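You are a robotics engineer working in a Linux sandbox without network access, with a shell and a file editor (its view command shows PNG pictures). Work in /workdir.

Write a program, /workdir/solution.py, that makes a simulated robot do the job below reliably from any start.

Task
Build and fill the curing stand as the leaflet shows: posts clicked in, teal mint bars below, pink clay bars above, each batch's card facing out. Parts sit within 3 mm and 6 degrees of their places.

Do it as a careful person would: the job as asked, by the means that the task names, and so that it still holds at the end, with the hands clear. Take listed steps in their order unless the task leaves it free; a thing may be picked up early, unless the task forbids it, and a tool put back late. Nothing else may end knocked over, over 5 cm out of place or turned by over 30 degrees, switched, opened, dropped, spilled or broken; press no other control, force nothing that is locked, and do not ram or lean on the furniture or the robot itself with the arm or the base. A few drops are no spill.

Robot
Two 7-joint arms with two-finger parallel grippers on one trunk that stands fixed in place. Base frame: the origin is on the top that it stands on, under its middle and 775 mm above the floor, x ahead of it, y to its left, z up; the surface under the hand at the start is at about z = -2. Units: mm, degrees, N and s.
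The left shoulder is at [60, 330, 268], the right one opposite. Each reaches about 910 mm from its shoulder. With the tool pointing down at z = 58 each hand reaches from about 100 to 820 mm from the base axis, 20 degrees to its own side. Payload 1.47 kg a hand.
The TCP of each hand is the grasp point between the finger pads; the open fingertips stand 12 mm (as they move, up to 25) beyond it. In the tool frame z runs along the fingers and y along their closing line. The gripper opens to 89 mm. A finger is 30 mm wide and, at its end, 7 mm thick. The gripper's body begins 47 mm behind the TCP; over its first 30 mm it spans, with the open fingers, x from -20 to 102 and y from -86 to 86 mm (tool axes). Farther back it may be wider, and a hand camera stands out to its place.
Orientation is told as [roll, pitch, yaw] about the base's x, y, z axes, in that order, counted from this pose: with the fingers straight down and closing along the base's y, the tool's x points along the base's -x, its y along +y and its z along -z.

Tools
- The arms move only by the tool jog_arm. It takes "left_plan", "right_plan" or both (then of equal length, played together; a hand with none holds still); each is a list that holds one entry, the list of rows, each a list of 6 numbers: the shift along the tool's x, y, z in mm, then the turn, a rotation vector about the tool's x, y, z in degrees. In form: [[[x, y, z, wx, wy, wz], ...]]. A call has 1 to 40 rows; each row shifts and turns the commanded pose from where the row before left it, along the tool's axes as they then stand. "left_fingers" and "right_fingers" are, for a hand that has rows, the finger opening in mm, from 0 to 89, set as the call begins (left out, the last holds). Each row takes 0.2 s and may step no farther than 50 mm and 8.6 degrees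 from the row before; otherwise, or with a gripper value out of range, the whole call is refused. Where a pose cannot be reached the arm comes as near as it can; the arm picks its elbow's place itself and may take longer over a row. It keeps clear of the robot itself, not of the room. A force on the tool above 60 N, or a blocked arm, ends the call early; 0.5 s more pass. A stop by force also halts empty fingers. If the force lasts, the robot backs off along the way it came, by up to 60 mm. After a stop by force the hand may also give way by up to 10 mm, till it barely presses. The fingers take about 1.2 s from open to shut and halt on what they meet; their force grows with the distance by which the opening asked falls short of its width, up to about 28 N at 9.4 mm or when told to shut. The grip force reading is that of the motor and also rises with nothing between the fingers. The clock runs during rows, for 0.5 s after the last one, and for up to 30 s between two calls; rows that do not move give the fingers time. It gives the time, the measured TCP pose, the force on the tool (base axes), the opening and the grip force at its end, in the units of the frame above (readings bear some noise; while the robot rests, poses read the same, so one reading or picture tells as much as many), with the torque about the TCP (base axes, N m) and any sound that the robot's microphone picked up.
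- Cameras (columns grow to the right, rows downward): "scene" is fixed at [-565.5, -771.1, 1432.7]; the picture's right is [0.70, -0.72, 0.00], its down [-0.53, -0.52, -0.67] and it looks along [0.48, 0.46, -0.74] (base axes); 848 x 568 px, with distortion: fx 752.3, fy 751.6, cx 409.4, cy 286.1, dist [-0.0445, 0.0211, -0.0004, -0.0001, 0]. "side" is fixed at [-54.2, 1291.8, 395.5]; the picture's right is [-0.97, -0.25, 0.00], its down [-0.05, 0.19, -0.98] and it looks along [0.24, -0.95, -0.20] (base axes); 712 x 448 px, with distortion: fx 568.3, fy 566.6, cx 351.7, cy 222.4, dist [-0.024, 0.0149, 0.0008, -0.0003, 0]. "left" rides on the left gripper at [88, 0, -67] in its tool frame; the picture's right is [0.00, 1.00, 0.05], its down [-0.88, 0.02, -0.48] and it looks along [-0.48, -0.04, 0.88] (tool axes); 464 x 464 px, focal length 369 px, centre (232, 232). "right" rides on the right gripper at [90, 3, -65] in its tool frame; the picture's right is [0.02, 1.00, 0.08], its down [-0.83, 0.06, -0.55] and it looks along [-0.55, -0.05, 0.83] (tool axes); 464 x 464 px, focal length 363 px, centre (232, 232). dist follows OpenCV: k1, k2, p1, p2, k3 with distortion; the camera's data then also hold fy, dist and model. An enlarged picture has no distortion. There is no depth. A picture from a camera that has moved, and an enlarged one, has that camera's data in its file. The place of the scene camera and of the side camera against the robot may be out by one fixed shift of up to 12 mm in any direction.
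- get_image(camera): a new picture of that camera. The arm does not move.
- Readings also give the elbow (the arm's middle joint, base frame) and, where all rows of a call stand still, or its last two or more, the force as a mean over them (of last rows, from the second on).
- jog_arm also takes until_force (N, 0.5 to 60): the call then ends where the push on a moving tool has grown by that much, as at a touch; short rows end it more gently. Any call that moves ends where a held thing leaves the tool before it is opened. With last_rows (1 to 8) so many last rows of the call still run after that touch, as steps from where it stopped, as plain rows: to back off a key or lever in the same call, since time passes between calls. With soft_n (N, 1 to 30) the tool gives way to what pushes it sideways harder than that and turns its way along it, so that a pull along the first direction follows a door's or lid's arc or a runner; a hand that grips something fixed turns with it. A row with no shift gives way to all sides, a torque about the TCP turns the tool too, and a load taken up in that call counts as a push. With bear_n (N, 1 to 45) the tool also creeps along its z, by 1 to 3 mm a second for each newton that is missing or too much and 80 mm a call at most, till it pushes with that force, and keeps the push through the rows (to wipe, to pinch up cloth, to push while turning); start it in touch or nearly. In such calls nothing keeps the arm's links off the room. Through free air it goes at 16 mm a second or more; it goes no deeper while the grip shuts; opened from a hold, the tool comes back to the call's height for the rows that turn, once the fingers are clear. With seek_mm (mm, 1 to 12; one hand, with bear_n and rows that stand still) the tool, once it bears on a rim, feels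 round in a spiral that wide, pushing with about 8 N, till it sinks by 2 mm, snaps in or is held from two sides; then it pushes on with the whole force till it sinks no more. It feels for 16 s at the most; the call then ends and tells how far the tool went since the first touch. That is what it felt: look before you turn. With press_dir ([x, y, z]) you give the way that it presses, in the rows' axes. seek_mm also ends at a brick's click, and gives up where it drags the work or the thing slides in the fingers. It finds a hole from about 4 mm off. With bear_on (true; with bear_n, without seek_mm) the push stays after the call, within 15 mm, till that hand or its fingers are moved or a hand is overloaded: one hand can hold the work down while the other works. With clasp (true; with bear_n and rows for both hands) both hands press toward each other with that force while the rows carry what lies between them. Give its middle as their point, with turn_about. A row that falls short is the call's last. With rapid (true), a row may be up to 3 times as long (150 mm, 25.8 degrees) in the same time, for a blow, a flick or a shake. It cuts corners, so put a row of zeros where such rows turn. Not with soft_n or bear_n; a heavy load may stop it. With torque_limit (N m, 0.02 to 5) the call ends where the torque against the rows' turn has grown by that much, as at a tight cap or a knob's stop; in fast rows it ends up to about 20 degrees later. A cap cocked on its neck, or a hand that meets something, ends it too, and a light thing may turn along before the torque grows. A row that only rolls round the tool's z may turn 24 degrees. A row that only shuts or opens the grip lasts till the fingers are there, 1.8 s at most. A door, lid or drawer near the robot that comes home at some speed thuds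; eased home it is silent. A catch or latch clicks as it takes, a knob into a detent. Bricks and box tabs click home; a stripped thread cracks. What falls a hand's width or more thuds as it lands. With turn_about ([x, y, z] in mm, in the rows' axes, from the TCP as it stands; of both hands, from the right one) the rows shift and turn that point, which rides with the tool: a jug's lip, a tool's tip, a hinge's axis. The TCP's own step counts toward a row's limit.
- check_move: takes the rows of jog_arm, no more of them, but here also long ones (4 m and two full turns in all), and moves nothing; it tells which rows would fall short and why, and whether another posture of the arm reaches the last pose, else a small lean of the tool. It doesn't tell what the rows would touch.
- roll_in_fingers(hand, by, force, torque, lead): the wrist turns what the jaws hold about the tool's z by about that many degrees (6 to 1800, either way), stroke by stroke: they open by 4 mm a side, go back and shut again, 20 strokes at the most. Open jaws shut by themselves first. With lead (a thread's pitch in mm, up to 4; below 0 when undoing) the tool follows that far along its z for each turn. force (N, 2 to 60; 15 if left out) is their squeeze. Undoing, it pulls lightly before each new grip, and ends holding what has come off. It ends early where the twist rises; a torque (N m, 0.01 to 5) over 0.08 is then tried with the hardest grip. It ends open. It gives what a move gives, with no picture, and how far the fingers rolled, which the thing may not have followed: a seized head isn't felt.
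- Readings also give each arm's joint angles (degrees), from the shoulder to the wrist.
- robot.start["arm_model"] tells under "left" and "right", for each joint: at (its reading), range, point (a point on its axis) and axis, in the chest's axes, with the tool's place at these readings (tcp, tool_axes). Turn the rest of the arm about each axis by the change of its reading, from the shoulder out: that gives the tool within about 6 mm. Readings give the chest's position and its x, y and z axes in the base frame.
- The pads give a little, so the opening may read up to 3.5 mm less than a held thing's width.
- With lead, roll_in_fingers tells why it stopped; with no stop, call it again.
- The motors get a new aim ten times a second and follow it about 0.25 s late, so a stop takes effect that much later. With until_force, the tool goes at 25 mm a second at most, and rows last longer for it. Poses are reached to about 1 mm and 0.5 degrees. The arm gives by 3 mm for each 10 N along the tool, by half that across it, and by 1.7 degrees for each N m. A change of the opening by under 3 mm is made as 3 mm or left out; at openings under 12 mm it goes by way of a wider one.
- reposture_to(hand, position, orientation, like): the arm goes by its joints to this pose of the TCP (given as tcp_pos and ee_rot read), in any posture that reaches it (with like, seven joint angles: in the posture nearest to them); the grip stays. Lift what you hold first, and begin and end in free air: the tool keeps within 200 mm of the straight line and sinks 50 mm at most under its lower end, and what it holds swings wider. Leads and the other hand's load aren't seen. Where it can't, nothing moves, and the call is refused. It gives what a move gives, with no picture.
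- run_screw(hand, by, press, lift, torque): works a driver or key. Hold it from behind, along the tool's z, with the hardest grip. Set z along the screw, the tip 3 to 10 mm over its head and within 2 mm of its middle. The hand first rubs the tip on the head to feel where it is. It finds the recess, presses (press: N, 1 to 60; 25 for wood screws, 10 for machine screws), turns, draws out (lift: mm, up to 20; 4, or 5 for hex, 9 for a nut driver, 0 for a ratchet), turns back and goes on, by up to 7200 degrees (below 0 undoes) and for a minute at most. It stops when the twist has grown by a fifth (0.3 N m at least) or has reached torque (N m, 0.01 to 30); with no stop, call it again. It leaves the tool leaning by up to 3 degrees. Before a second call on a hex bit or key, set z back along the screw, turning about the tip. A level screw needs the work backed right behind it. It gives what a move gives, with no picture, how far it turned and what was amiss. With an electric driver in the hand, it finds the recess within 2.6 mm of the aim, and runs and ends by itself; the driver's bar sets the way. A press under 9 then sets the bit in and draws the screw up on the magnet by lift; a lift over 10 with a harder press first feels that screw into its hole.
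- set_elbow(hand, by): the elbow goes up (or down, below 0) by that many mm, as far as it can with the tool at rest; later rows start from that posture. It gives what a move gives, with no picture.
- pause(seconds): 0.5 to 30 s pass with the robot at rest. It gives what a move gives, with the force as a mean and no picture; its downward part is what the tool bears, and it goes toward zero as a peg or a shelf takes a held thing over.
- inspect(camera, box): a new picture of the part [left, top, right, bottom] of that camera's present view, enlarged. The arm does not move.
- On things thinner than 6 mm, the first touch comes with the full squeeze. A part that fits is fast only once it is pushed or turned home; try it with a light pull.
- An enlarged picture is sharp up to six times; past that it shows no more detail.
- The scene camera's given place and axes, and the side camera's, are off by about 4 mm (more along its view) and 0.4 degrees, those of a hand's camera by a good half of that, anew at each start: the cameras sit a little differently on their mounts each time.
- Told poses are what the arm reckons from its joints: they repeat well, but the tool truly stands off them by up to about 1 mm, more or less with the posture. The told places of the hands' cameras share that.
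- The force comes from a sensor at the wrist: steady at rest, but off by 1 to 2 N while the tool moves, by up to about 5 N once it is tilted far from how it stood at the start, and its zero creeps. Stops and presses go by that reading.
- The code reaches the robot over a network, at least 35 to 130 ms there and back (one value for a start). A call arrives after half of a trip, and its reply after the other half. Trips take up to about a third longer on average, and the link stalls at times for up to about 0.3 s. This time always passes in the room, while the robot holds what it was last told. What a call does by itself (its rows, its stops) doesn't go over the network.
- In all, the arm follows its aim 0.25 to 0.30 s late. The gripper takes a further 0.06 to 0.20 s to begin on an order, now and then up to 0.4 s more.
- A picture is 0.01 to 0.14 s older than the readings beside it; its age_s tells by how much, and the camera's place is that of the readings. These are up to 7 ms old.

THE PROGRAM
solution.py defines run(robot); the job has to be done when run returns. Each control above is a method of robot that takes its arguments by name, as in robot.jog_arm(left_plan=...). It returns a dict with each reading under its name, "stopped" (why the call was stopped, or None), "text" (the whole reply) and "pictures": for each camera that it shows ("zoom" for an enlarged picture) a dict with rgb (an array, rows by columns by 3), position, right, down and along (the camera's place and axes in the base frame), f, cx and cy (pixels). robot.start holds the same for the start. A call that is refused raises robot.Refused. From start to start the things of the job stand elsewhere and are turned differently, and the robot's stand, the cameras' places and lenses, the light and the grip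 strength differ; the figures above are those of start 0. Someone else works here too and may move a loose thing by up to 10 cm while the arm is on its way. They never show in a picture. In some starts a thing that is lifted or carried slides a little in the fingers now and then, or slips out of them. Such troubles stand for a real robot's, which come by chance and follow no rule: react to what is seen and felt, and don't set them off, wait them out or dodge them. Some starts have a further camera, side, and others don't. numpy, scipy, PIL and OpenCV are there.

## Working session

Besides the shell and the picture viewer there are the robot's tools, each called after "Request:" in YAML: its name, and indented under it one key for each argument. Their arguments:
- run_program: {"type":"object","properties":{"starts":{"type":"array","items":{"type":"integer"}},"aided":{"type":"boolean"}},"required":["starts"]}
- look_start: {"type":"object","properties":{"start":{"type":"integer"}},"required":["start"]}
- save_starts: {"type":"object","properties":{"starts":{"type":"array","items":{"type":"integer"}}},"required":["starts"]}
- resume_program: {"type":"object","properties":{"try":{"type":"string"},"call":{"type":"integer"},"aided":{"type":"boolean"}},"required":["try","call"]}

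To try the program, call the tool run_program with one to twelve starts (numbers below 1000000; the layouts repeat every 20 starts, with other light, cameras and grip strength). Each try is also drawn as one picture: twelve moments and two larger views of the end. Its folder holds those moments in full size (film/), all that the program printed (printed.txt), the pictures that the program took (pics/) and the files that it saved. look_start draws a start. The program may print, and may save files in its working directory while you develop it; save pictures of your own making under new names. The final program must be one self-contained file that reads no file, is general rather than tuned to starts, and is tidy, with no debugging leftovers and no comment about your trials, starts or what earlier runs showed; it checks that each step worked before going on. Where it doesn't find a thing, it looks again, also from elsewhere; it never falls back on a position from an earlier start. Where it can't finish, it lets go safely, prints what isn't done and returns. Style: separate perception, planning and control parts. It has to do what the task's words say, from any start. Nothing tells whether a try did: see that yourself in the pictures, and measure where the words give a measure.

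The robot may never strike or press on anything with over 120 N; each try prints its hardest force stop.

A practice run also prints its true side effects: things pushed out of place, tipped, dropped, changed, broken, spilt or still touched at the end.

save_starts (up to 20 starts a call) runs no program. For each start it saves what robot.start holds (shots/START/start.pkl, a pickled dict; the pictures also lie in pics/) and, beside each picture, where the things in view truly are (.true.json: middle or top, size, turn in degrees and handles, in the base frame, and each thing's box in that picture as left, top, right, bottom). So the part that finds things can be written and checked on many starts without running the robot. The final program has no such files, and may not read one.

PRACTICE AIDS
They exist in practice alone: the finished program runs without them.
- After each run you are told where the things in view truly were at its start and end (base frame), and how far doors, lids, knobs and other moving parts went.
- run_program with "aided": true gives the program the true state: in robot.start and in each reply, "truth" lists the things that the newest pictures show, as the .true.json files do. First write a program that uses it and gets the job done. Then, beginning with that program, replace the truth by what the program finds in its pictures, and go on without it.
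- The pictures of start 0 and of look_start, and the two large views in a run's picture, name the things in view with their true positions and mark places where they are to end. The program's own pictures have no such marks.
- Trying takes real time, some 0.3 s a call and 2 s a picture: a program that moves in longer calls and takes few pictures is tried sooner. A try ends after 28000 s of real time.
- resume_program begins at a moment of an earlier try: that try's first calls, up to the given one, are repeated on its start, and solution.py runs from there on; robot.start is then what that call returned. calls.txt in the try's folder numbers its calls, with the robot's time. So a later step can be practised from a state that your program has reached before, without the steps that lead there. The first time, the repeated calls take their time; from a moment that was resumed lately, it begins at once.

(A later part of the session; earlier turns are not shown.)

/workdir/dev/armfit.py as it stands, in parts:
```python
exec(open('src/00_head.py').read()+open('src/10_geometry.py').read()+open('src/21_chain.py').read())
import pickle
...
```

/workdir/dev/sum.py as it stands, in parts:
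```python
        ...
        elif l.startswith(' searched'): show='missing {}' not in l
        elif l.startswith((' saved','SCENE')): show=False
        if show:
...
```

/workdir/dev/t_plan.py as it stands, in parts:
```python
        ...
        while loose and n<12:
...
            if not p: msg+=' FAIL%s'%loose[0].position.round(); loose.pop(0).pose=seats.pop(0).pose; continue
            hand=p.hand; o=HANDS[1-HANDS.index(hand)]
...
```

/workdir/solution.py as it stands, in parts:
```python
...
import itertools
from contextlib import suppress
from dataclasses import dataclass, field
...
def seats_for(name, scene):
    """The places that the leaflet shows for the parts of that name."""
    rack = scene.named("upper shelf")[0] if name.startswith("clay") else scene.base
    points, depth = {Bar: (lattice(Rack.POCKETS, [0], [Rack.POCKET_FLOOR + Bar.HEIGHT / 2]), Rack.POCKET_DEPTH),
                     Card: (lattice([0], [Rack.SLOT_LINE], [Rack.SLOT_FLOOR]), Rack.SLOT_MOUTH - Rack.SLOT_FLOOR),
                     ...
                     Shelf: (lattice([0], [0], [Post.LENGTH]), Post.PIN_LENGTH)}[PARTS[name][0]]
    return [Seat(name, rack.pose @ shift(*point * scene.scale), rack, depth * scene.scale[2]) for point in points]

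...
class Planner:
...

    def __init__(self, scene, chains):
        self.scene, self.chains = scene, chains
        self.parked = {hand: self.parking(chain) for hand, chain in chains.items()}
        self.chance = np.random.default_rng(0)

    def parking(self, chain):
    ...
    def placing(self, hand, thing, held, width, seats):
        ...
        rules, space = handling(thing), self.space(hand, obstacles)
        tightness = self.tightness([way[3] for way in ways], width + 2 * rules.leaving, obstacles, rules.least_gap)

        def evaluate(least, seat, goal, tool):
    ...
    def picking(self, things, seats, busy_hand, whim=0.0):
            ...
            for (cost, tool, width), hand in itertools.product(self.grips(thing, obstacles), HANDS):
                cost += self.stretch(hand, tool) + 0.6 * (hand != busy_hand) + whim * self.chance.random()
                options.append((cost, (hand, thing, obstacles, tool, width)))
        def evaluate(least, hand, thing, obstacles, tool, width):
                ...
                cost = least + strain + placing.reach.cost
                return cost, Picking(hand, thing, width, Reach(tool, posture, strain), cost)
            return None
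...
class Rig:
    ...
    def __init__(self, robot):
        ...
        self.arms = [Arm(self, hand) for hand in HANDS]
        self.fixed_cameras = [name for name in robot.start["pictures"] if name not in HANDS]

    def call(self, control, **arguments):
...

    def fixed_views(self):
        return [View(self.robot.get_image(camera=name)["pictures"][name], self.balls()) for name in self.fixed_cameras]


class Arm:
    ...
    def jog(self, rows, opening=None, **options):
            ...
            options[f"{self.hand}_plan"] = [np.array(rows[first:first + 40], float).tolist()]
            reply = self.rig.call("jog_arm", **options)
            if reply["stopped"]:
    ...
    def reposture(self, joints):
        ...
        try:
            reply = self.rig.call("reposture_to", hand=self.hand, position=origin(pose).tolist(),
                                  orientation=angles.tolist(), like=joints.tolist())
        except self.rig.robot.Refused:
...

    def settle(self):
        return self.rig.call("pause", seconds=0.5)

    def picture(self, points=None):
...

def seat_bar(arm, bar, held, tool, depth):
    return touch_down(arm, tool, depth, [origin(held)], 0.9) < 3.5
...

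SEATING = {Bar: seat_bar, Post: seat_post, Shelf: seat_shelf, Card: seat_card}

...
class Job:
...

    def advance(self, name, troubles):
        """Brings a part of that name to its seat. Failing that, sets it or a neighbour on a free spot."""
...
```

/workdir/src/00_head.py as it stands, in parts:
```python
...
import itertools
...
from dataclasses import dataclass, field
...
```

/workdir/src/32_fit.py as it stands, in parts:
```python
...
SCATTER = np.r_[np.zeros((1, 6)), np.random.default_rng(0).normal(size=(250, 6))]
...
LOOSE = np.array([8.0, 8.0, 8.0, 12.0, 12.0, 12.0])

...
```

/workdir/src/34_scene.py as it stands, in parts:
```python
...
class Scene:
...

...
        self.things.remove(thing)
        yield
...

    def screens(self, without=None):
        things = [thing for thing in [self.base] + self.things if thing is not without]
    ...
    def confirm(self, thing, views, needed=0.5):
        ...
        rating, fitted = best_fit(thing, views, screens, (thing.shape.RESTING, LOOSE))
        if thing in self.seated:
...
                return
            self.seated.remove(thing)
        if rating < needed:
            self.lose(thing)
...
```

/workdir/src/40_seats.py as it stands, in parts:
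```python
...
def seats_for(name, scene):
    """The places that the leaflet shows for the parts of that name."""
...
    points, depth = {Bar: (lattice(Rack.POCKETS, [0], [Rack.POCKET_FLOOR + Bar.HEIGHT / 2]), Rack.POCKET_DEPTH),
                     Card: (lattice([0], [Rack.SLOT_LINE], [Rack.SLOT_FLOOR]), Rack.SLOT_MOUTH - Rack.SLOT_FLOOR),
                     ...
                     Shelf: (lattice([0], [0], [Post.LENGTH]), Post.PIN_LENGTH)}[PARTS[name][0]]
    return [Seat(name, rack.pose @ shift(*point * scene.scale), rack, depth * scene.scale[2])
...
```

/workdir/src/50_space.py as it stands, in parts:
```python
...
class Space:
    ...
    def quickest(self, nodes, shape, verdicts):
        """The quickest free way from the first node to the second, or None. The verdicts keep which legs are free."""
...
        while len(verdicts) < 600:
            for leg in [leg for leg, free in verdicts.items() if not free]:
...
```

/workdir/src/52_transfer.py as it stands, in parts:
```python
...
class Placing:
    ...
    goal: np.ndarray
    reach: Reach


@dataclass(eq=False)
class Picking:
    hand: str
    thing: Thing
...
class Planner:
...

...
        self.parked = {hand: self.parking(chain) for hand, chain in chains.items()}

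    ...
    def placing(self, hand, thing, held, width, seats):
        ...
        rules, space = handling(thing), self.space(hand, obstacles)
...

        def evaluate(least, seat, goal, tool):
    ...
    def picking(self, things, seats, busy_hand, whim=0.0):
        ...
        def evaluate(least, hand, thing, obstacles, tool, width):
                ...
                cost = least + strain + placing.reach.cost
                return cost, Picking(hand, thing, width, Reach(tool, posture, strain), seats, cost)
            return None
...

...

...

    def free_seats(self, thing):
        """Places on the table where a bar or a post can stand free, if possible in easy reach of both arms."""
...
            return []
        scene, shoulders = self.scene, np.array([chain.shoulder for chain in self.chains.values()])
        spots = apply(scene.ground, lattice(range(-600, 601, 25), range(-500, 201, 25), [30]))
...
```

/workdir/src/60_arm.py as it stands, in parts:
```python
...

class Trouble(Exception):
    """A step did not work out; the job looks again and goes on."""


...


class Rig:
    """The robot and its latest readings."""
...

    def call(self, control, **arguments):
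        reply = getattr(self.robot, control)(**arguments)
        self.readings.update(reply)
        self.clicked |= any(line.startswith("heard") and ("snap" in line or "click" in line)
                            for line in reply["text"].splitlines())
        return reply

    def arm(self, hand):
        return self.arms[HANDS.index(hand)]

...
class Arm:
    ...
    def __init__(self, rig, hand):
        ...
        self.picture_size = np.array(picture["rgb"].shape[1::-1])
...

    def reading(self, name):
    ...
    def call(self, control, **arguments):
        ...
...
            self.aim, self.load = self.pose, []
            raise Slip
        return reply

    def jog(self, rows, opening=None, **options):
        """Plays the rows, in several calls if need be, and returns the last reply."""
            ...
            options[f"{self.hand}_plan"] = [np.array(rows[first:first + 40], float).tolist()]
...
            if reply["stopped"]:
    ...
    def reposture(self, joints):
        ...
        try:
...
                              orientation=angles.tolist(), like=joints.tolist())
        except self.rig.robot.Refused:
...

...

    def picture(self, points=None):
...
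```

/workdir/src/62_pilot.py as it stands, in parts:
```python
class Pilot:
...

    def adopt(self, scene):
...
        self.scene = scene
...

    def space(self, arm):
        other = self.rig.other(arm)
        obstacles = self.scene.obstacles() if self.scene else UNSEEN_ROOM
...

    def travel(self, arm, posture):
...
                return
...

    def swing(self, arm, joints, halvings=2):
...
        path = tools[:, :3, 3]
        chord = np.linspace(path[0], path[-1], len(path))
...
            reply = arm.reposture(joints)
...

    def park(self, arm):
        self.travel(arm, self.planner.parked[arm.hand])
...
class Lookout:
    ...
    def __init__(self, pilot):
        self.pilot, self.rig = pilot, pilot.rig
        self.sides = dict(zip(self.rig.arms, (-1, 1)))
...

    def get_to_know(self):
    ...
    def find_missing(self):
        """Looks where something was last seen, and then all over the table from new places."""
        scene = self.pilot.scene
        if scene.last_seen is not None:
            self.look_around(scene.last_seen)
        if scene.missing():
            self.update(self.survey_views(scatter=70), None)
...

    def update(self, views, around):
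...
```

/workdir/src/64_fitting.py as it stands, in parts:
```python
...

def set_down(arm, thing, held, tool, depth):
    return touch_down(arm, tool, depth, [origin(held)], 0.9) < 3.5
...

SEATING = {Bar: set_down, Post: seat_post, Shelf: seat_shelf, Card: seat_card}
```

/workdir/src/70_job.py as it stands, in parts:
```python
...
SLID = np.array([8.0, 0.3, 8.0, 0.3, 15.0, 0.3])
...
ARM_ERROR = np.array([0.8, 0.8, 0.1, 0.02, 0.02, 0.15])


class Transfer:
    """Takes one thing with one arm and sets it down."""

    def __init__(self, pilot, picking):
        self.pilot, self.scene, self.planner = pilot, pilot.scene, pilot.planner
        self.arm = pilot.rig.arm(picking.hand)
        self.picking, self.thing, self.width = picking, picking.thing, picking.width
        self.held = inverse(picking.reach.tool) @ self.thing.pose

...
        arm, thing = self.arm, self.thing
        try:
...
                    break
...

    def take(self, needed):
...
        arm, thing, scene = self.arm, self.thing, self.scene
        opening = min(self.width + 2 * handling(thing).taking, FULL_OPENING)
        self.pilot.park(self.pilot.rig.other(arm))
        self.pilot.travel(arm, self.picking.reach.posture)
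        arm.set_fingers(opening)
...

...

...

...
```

```bash
cd /workdir && python3 - <<'EOF'
exec(open('dev/ed.py').read())
sub('50_space.py','''        times = 1 + abs(nodes[:, None] - nodes).max(2) / 50
''','''        tolls = np.minimum(self.strain(nodes), 30) / 10
        times = 1 + abs(nodes[:, None] - nodes).max(2) / 50 + tolls + tolls[:, None]
''')
sub('52_transfer.py','''    def __init__(self, scene, chains):
        self.scene, self.chains = scene, chains
''','''    def __init__(self, scene, chains, shunned):
        self.scene, self.chains, self.shunned = scene, chains, shunned
''','''        self.shunned = {hand: [] for hand in HANDS}
''','',
'''        tightness = self.tightness([way[3] for way in ways], width + 2 * rules.leaving, obstacles, rules.least_gap)
''','''        tightness = np.maximum(*(self.tightness([way[3] for way in ways], opening, obstacles, rules.least_gap)
                                 for opening in (width, width + 2 * rules.leaving)))
''',
'''    reach: Reach
    cost: float


def cheapest''','''    reach: Reach
    seats: list
    cost: float


def cheapest''','Reach(tool, posture, strain), cost)','Reach(tool, posture, strain), seats, cost)',
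'''    def free_seats(self, thing):
        """Places on the table where a bar or a post can stand free, if possible in easy reach of both arms."""
''','''    def next_transfer(self, things, seats, busy_hand, whim):
        """Brings one of the things to a seat, or else to a free spot for a new grip, or else takes a neighbour away."""
        def onward():
            errands = [(things, seats)] + [([thing], self.free_seats(thing)) for thing in things]
            return next(filter(None, (self.picking(*errand, busy_hand, whim) for errand in errands if errand[1])), None)

        scene, picking = self.scene, onward()
        distances = {other: min(np.linalg.norm((other.position - thing.position)[:2]) for thing in things)
                     for other in scene.things if other not in scene.seated + things}
        for other in sorted(distances, key=distances.get):
            if not picking and distances[other] < 200 and self.free_seats(other):
                with scene.without(other):
                    helps = onward()
                picking = helps and self.picking([other], self.free_seats(other), busy_hand, whim)
        return picking

    def free_seats(self, thing):
        """Places on the table where a bar or a post can stand free, if possible in easy reach of both arms."""
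        if not isinstance(thing.shape, (Bar, Post)):
            return []
''')
sub('00_head.py','from contextlib import suppress','from contextlib import contextmanager, suppress')
between('34_scene.py','''        if thing in self.seated:
            moved''','''        if rating < needed:''','''        if thing in self.seated:
            staying = support(fit(thing, views, SETTLED, None, (3.0, 1.5), screens), views, screens)
            if staying > 0.45 or (rating < staying + 0.4 and presence(thing, views) > 0):
                return
            self.seated.remove(thing)
''')
sub('34_scene.py','''    def screens(self, without''','''    @contextmanager
    def without(self, thing):
        """The scene as it would be if the thing were gone."""
        self.things.remove(thing)
        yield
        self.things.append(thing)

    def screens(self, without''')
sub('32_fit.py','LOOSE = np','SETTLED = np.array([1.5, 1.5, 1.0, 2.0, 2.0, 2.0])\nLOOSE = np')

between('60_arm.py','class Trouble','class Rig','''class Trouble(Exception):
    """A step did not work out; the job looks again and goes on."""


class Slip(Exception):
    """A held thing has left the fingers."""


''')
sub('60_arm.py','''        self.fixed_cameras = [name for name in robot.start["pictures"] if name not in HANDS]
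''','','''
    def fixed_views(self):
        return [View(self.robot.get_image(camera=name)["pictures"][name], self.balls()) for name in self.fixed_cameras]
''','',
'''        self.aim, self.load = self.pose, []
''','''        self.aim, self.load, self.least_opening = self.pose, [], 0.0
        self.shunned = []
''',
'''    def jog(self, rows''','''    def call(self, control, **arguments):
        """Gives the robot an order for this arm, and notices if its load is gone afterwards."""
        reply = self.rig.call(control, **arguments)
        if self.load and ("left the tool" in (reply["stopped"] or "") or self.opening < self.least_opening):
            self.aim, self.load = self.pose, []
            raise Slip
        return reply

    def jog(self, rows''','''reply = self.rig.call("jog_arm", **options)''','''reply = self.call("jog_arm", **options)''',
'''            reply = self.rig.call("reposture_to", hand=self.hand, position=origin(pose).tolist(),
                                  orientation''','''            reply = self.call("reposture_to", hand=self.hand, position=origin(pose).tolist(),
                              orientation''',
'''    def settle(self):
        return self.rig.call("pause", seconds=0.5)
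''','''    def follow(self, poses):
        """Leads the tool through the poses if the robot says that it can, and tells whether it arrived."""
        rows = self.rows_through(list(poses))[:40]
        if "fall short" not in self.rig.robot.check_move(**{f"{self.hand}_plan": [np.array(rows).tolist()]})["text"]:
            self.jog(rows)
        return self.is_at(poses[-1], 4.0)
''')
between('62_pilot.py','    def adopt(','    def park(','''    def adopt(self, scene):
        arms = self.rig.arms
        self.scene = scene
        self.planner = Planner(scene, {arm.hand: arm.chain for arm in arms}, {arm.hand: arm.shunned for arm in arms})

    def space(self, arm):
        other = self.rig.other(arm)
        obstacles = self.scene.obstacles() if self.scene else UNSEEN_ROOM
        return Space(arm.chain, obstacles, other.chain.body(other.joints), arm.load, arm.shunned)

    def travel(self, arm, posture):
        """Takes the arm to a posture. One that it cannot get to is shunned from then on."""
        for _ in range(2):
            there = abs(posture - arm.joints).max() < 1
            route = [] if there else self.space(arm).route(arm.joints, posture, arm.shape)
            halt = posture if route is None else next((joints for joints in route if not self.swing(arm, joints)), None)
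            if halt is None:
                return
            arm.shunned.append(halt)
        raise Trouble(f"the {arm.hand} arm found no free way")

    def swing(self, arm, joints, halvings=2):
        """Turns all joints evenly and tells whether that worked. A way that bows far or is declined is gone in parts."""
        tools = arm.chain.tool(even_turn(arm.joints, joints))
        path = tools[:, :3, 3]
        chord = np.linspace(path[0], path[-1], len(path))
        if np.linalg.norm(path - chord, axis=1).max() < 170 and path[:, 2].min() > chord[:, 2].min() - 35:
            reply = arm.reposture(joints)
            if reply is not None:
                return not reply["stopped"]
            if not halvings:
                return arm.follow(tools[1:])
            halvings -= 1
        return all(self.swing(arm, part, halvings) for part in ((arm.joints + joints) / 2, joints))

''')
sub('62_pilot.py','''        self.chance = np.random.default_rng(0)
''','','self.chance.','CHANCE.',
'''        """Looks where something was last seen, and then all over the table from new places."""
        scene = self.pilot.scene
        if scene.last_seen is not None:
            self.look_around(scene.last_seen)
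        if scene.missing():
            self.update(self.survey_views(scatter=70), None)
''','''        """Looks where something was last seen, and then all over the table from new places."""
        scene = self.pilot.scene
        if scene.last_seen is not None:
            self.look_around(scene.last_seen)
        if scene.missing():
            self.update(self.survey_views(scatter=70), None)
        self.not_found = scene.missing()
''','''        self.sides = dict(zip(self.rig.arms, (-1, 1)))
''','''        self.sides = dict(zip(self.rig.arms, (-1, 1)))
        self.not_found = {}
''')
between('70_job.py','class Transfer:','class Job:','''class Transfer:
    """Takes one thing with one arm and sets it down."""

    def __init__(self, pilot, picking):
        self.pilot, self.scene, self.planner = pilot, pilot.scene, pilot.planner
        self.arm = pilot.rig.arm(picking.hand)
        self.picking, self.thing, self.width = picking, picking.thing, picking.width
        self.held = inverse(picking.reach.tool) @ self.thing.pose

    def carry_out(self, needed):
        """If the thing does not go into a seat, it is set on a free spot, or back where it was."""
        arm, thing = self.arm, self.thing
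        try:
            self.take(needed)
            former = Seat(thing.name, thing.pose, depth=self.picking.seats[0].depth)
            for seats in (self.picking.seats, self.planner.free_seats(thing), [former]):
                pose = self.put(seats)
                if pose is not None:
                    break
            self.leave(self.put_down_here() if pose is None else pose)
        except Slip:
            self.scene.last_seen = origin(arm.pose)
            arm.slide(raised(arm.aim, 40), stride=10)
            raise Trouble(f"the {thing.name} slipped out of the fingers") from None

    def take(self, needed):
        """Looks at the thing, whose edges must have the needed support, and at its neighbours, and lifts it."""
        arm, thing, scene = self.arm, self.thing, self.scene
        opening = min(self.width + 2 * handling(thing).taking, FULL_OPENING)
        self.pilot.park(self.pilot.rig.other(arm))
        self.pilot.travel(arm, self.picking.reach.posture)
        arm.set_fingers(opening)
        view = arm.view()
        for other in [other for other in scene.things if np.linalg.norm(other.position - thing.position) < 110]:
            if other not in scene.seated:
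                scene.confirm(other, [view], needed if other is thing else needed - 0.25)
        if thing not in scene.things:
            raise Trouble(f"the {thing.name} is not where it was")
        tool = thing.pose @ inverse(self.held)
        if not np.isfinite(self.planner.tightness([tool], opening, scene.obstacles(thing), 0.0)[0]):
            raise Trouble(f"there is no room for that grip on the {thing.name}")
        if arm.slide(tool, stride=5, until_force=6)["stopped"] or not arm.is_at(tool, 3.5) or not self.grip():
            arm.set_fingers(opening)
            arm.slide(backed_off(tool, HOVER), stride=15)
            arm.shunned.append(self.picking.reach.posture)
            scene.lose(thing)
            raise Trouble(f"the fingers did not get hold of the {thing.name}")
        scene.take(thing)
        self.hold(inverse(nudge(step_between(tool, arm.pose) * [1, 0, 1, 0, 1, 0])) @ self.held)
        arm.back_off(HOVER, gently=20)

    def grip(self):
        self.arm.set_fingers(0)
        return max(self.width - 5, 0.6) < self.arm.opening < self.width + 3

    def hold(self, held):
        self.held = held
        self.arm.load, self.arm.least_opening = self.thing.at(held).boxes, max(self.width - 6, 0.6)

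    def check_hold(self, view):
        """Sees how the thing sits in the fingers, and tells whether that is about as before."""
        pads = view.tool @ shift(z=fingertip_depth(self.width) - 10)
        thing, screens = self.thing.at(view.tool @ self.held), self.scene.screens()
        rating, fitted = best_fit(thing, [view], screens, (STEADY, SLID), pads)
        for step in FAR_SLIDES if rating < 0.5 else ():
            slid = thing.at(pads @ nudge(step) @ inverse(pads) @ thing.pose)
            other = fit(slid, [view], SLID, pads, (10.0, 5.0, 3.0, 1.5), screens)
            other_rating = support(other, [view], screens) - 0.15
            if other_rating > max(rating, 0.4):
                rating, fitted = other_rating, other
        change = step_between(self.held, inverse(view.tool) @ fitted.pose)
        self.hold(inverse(view.tool) @ fitted.pose)
        return abs(change).max() < 6

    def put(self, seats):
        """Brings the thing into one of the seats and gives its pose there, or None if it does not go in."""
        arm, thing = self.arm, self.thing
        for _ in range(4):
            placing = self.planner.placing(arm.hand, thing, self.held, self.width, seats)
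            if placing is None:
                break
            seat, goal = placing.seat, placing.goal
            if not self.carry(placing.reach):
                seats = [other for other in seats if other is not seat] or seats
                continue
            view = arm.view()
            if self.check_hold(view):
                if seat.rack:
                    screens = self.scene.screens(seat.rack) + thing.at(view.tool @ self.held).screens
                    seen = fit(seat.rack, [view], ARM_ERROR, shift(*origin(goal)), (2.5, 1.5), screens)
                    goal = seen.pose @ inverse(seat.rack.pose) @ goal
                seating = SEATING[type(thing.shape)] if seat.depth else set_down
                if seating(arm, thing, self.held, goal @ inverse(self.held), seat.depth):
                    return placing.goal
            arm.back_off(HOVER - height_over(arm, placing.reach.tool), gently=20)
        return None

    def carry(self, reach):
        """Brings the thing over its place and tells whether that worked."""
        over = backed_off(reach.tool, LOOK)
        with suppress(Trouble):
            self.pilot.travel(self.arm, reach.posture)
            self.arm.slide(over, stride=14, rest=1)
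        return self.arm.is_at(over, 4.0)

    def put_down_here(self):
        """Lowers the thing onto whatever is under it and gives its pose there."""
        arm = self.arm
        arm.slide(raised(arm.aim, self.scene.floor - origin(arm.pose)[2]), stride=5, until_force=4)
        return arm.pose @ self.held

    def leave(self, pose):
        arm, thing = self.arm, self.thing
        arm.load, thing.pose = [], pose
        arm.set_fingers(self.width + 2 * handling(thing).leaving)
        self.scene.things.append(thing)
        arm.back_off(HOVER, gently=28)
        self.scene.confirm(thing, [arm.view()])


''')
sub('70_job.py','ARM_ERROR = np','''FAR_SLIDES = [(x, 0, z, 0, pitch, 0) for x, z, pitch in itertools.product((-16, 0, 16), (0, 12), (-50, -25, 0, 25, 50))]
ARM_ERROR = np''')
between('70_job.py','    def step(self','    def open_work','''    def step(self, troubles):
        """Moves one thing. After troubles, the choices vary and a poorer sight of a thing will do."""
        scene, name = self.scene, next(iter(self.left_to_do()))
        if scene.missing() and (scene.missing() != self.lookout.not_found or troubles):
            self.lookout.find_missing()
        self.tick_off(name)
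        loose, seats = self.open_work(name)
        if name == next(iter(self.left_to_do()), None):
            if not loose:
                raise Trouble(f"a {name} is nowhere to be seen")
            picking = self.pilot.planner.next_transfer(loose, seats, self.busy_hand, whim=max(troubles - 1, 0))
            if not picking:
                scene.lose(loose[0])
                raise Trouble(f"there is no way to take the {name}")
            self.busy_hand, self.rig.clicked = picking.hand, False
            Transfer(self.pilot, picking).carry_out(needed=max(0.6 - 0.08 * troubles, 0.3))
            self.tick_off(name)
        if name in CHECKED_STEPS and name not in self.left_to_do():
            self.lookout.look_around(scene.base.position)

''')
between('70_job.py','    def advance(','    def press_home','')
sub('40_seats.py','''    rack = scene.named("upper shelf")[0] if name.startswith("clay") else scene.base
''','''    racks = scene.named("upper shelf") if name.startswith("clay") else [scene.base]
''','''depth * scene.scale[2]) for point in points]''','''depth * scene.scale[2])
            for rack in racks for point in points]''')
sub('64_fitting.py','def seat_bar(arm, bar, held','def set_down(arm, thing, held','Bar: seat_bar','Bar: set_down')
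EOF
sed -i 's/P=Planner(S,chains)/P=Planner(S,chains,{h:[] for h in HANDS})/' dev/t_plan.py dev/t_why.py
python3 - <<'EOF'
s=open('/workdir/dev/t_plan.py').read()
a=s.index("            n+=1; goals"); b=s.index("            if not p: msg+=' FAIL")
s=s[:a]+"            n+=1; p=P.next_transfer(loose,seats,hand,0); goals=p and p.seats\n            if p and goals is not seats: msg+=' via'\n"+s[b:]
open('/workdir/dev/t_plan.py','w').write(s)
EOF
(python3 dev/t_plan.py 0 1 2 3 4 5 6 7 8 9 > /tmp/a.txt 2>&1 &  python3 dev/t_plan.py 10 11 12 13 14 15 16 17 18 19 34 > /tmp/b.txt 2>&1; wait); cat /tmp/a.txt /tmp/b.txt
```

```text
0  | r22 r62(10) r62:20>20(5) r62:10>10 l62:30>30(11) via l22:20>20(6) l62 | l1 | l14 l14 r14 r14 | r35 | r62 l22 l62 l22 r62:10>10(5) r62:30>30(12) | r1 13s
1  | l25 l71 r25:10>10 r71:10>10 r25:20>20(9) l25:10>10(15) | l2 | l16 l16 r16 r16 | r24 | r25 l25 l71 l71:10>10 l71:10>10 r71:10>10 | r2 8s
2  | l25 l70:10>10 l70:10>10 r25 r70:10>10 l70:20>20(14) | l2 | l16 l16 r16 r16 | r24 | r70 r70 r70 l70 l70 r25:20>20(10) | r2 7s
3  | l23 r23 r66 r66 r23:10>10(13) r23 | r2 | r15 r15 r15 l15 | l22 | l66 r66 r66 r23 r66 r66 | r2 6s
4  | l60 l21 r60 l60 l60:10>10(7) l60 | l1 | l13 l13 l13 l13 | l20 | l21 l60 l60 l60 r21 l60:10>10(12) | l1 7s
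5  | l64 l23 l23 l64:10>10 r64(5) l64:30>31(13) | l1 | l14 l14 l14 r14 | r36 | r23 l23 l64 l23 l64:10>10(9) l64:30>30(11) | l1 8s
6  | l22 r22 l63:10>10(5) l22:20>20(13) l63:20>20(10) l63:30>30(12) | l1 | l14 l14 r14 r14 | r21 | r22 r63 r22 r22:10>10 l63(10) l63(10) | r1 8s
7  | l24 l69 l69 r24 r69 l69:10>10 | l2 | l15 l15 r15 r15 | r23 | r24 r69 l24 l69:10>10 l69 l24:30>30(10) | r2 6s
8  | l26 l73 l73:10>10 r73:10>10(6) r26:10>10(6) l73 | l2 | l16 l16 r16 r16:10>11 | r25 | r26 r73 l73 l73 r73:20>20(15) l26:66>24(15) | r2 7s
9  | l26 l73 l73 r73(7) r73:20>20(9) r26 | l2 | l16 l16 r16 r16 | l25 | r73 r73 r26 r73 r73 r73 | r2 6s
10  | l25 r25 r72 r25:20>20(7) r72:10>10(5) r25:10>10(8) | l2 | l16 l16 r16 r16 | r24 | l25 l72:10>10 l72 l72:10>10 r72(7) r72:20>20 | r2 7s
11  | l25 l71 l71 l71 l25:10>10(12) l71 | l2 | l16 l16 l16 r16 | r24 | l25 l71 l71 r25 r71:10>10 l25:10>10(9) | r2 6s
12  | l23 l65 l65 l23:10>10 l65 r65 | l1 | l14 l14 r14 r14 | r37 | r23 l65 l65 r23:10>10(8) r65:10>10 r65:20>20 | r1 6s
13  | l67 r24 r67 r67 r67 l67 | r2:10>10(10) | l15 l15 r15 r15 | r23 | r24 l67 r67 r67 r67 r24 | r2 6s
14  | l24 l24 l69 l69(7) via l69:42>48(12) r24:10>10(8) via l69:20>70(11) r69:10>10(8) | l2 | l15 l15 l15 r15 | r23 | r24 r69 r24 l24:10>10 l69:20>20 l69:20>20(14) | l2 12s
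15  | l24 r69 r24 r69 l69 l69 | l2 | l15 l15 r15 r15 | r23 | r69 l69 l69 l69 l69:10>10(9) r24:20>20(16) | r2 7s
16  | l72 r25(7) r72 r72 r72:10>10 via r16:10>10 r72:20>18 | r2:10>10(6) | r16 r16 l16 r16 | r41 | r72 r72 r25 r72:10>10 l72:10>10 r72:10>10(6) | r2:10>9(6) 8s
17  | l24 l69 l69 l69 l69 l69:10>10 | l2 | l15 l15 r15 r15 | r23 | r69 l69 l69 l69 r69 r69:20>20(14) | r2 6s
18  | l69 l69 r24 r69 r69 r69:30>30(13) | l2 | l15 l15 r15 r15 | r23 | r69 r69 l69 r24:10>10 r24 r69:10>10(7) | r2 7s
19  | r24 r69 r69 l24 r69 r69 | r2 | r15 r15 r15 l15 | r23 | r69 r69 l24 l69 l69:20>20(8) r69:10>10 | r2 7s
34  | l24 l69 l24 l69(7) l69 via l69:42>48(12) r24:10>10(9) | l2 | l15 l15 l15 r15 | r23 | r24 r69 r24 l69:10>10 l69:20>20 l69:20>20(14) | l2 10s
```

```bash
cd /workdir && ./mk.sh tail_log.py && sed -i "s/elif l.startswith((' saved','SCENE'))/elif l.startswith((' saved','SCENE','Looking again'))/" dev/sum.py
```

```text
(no output)
```

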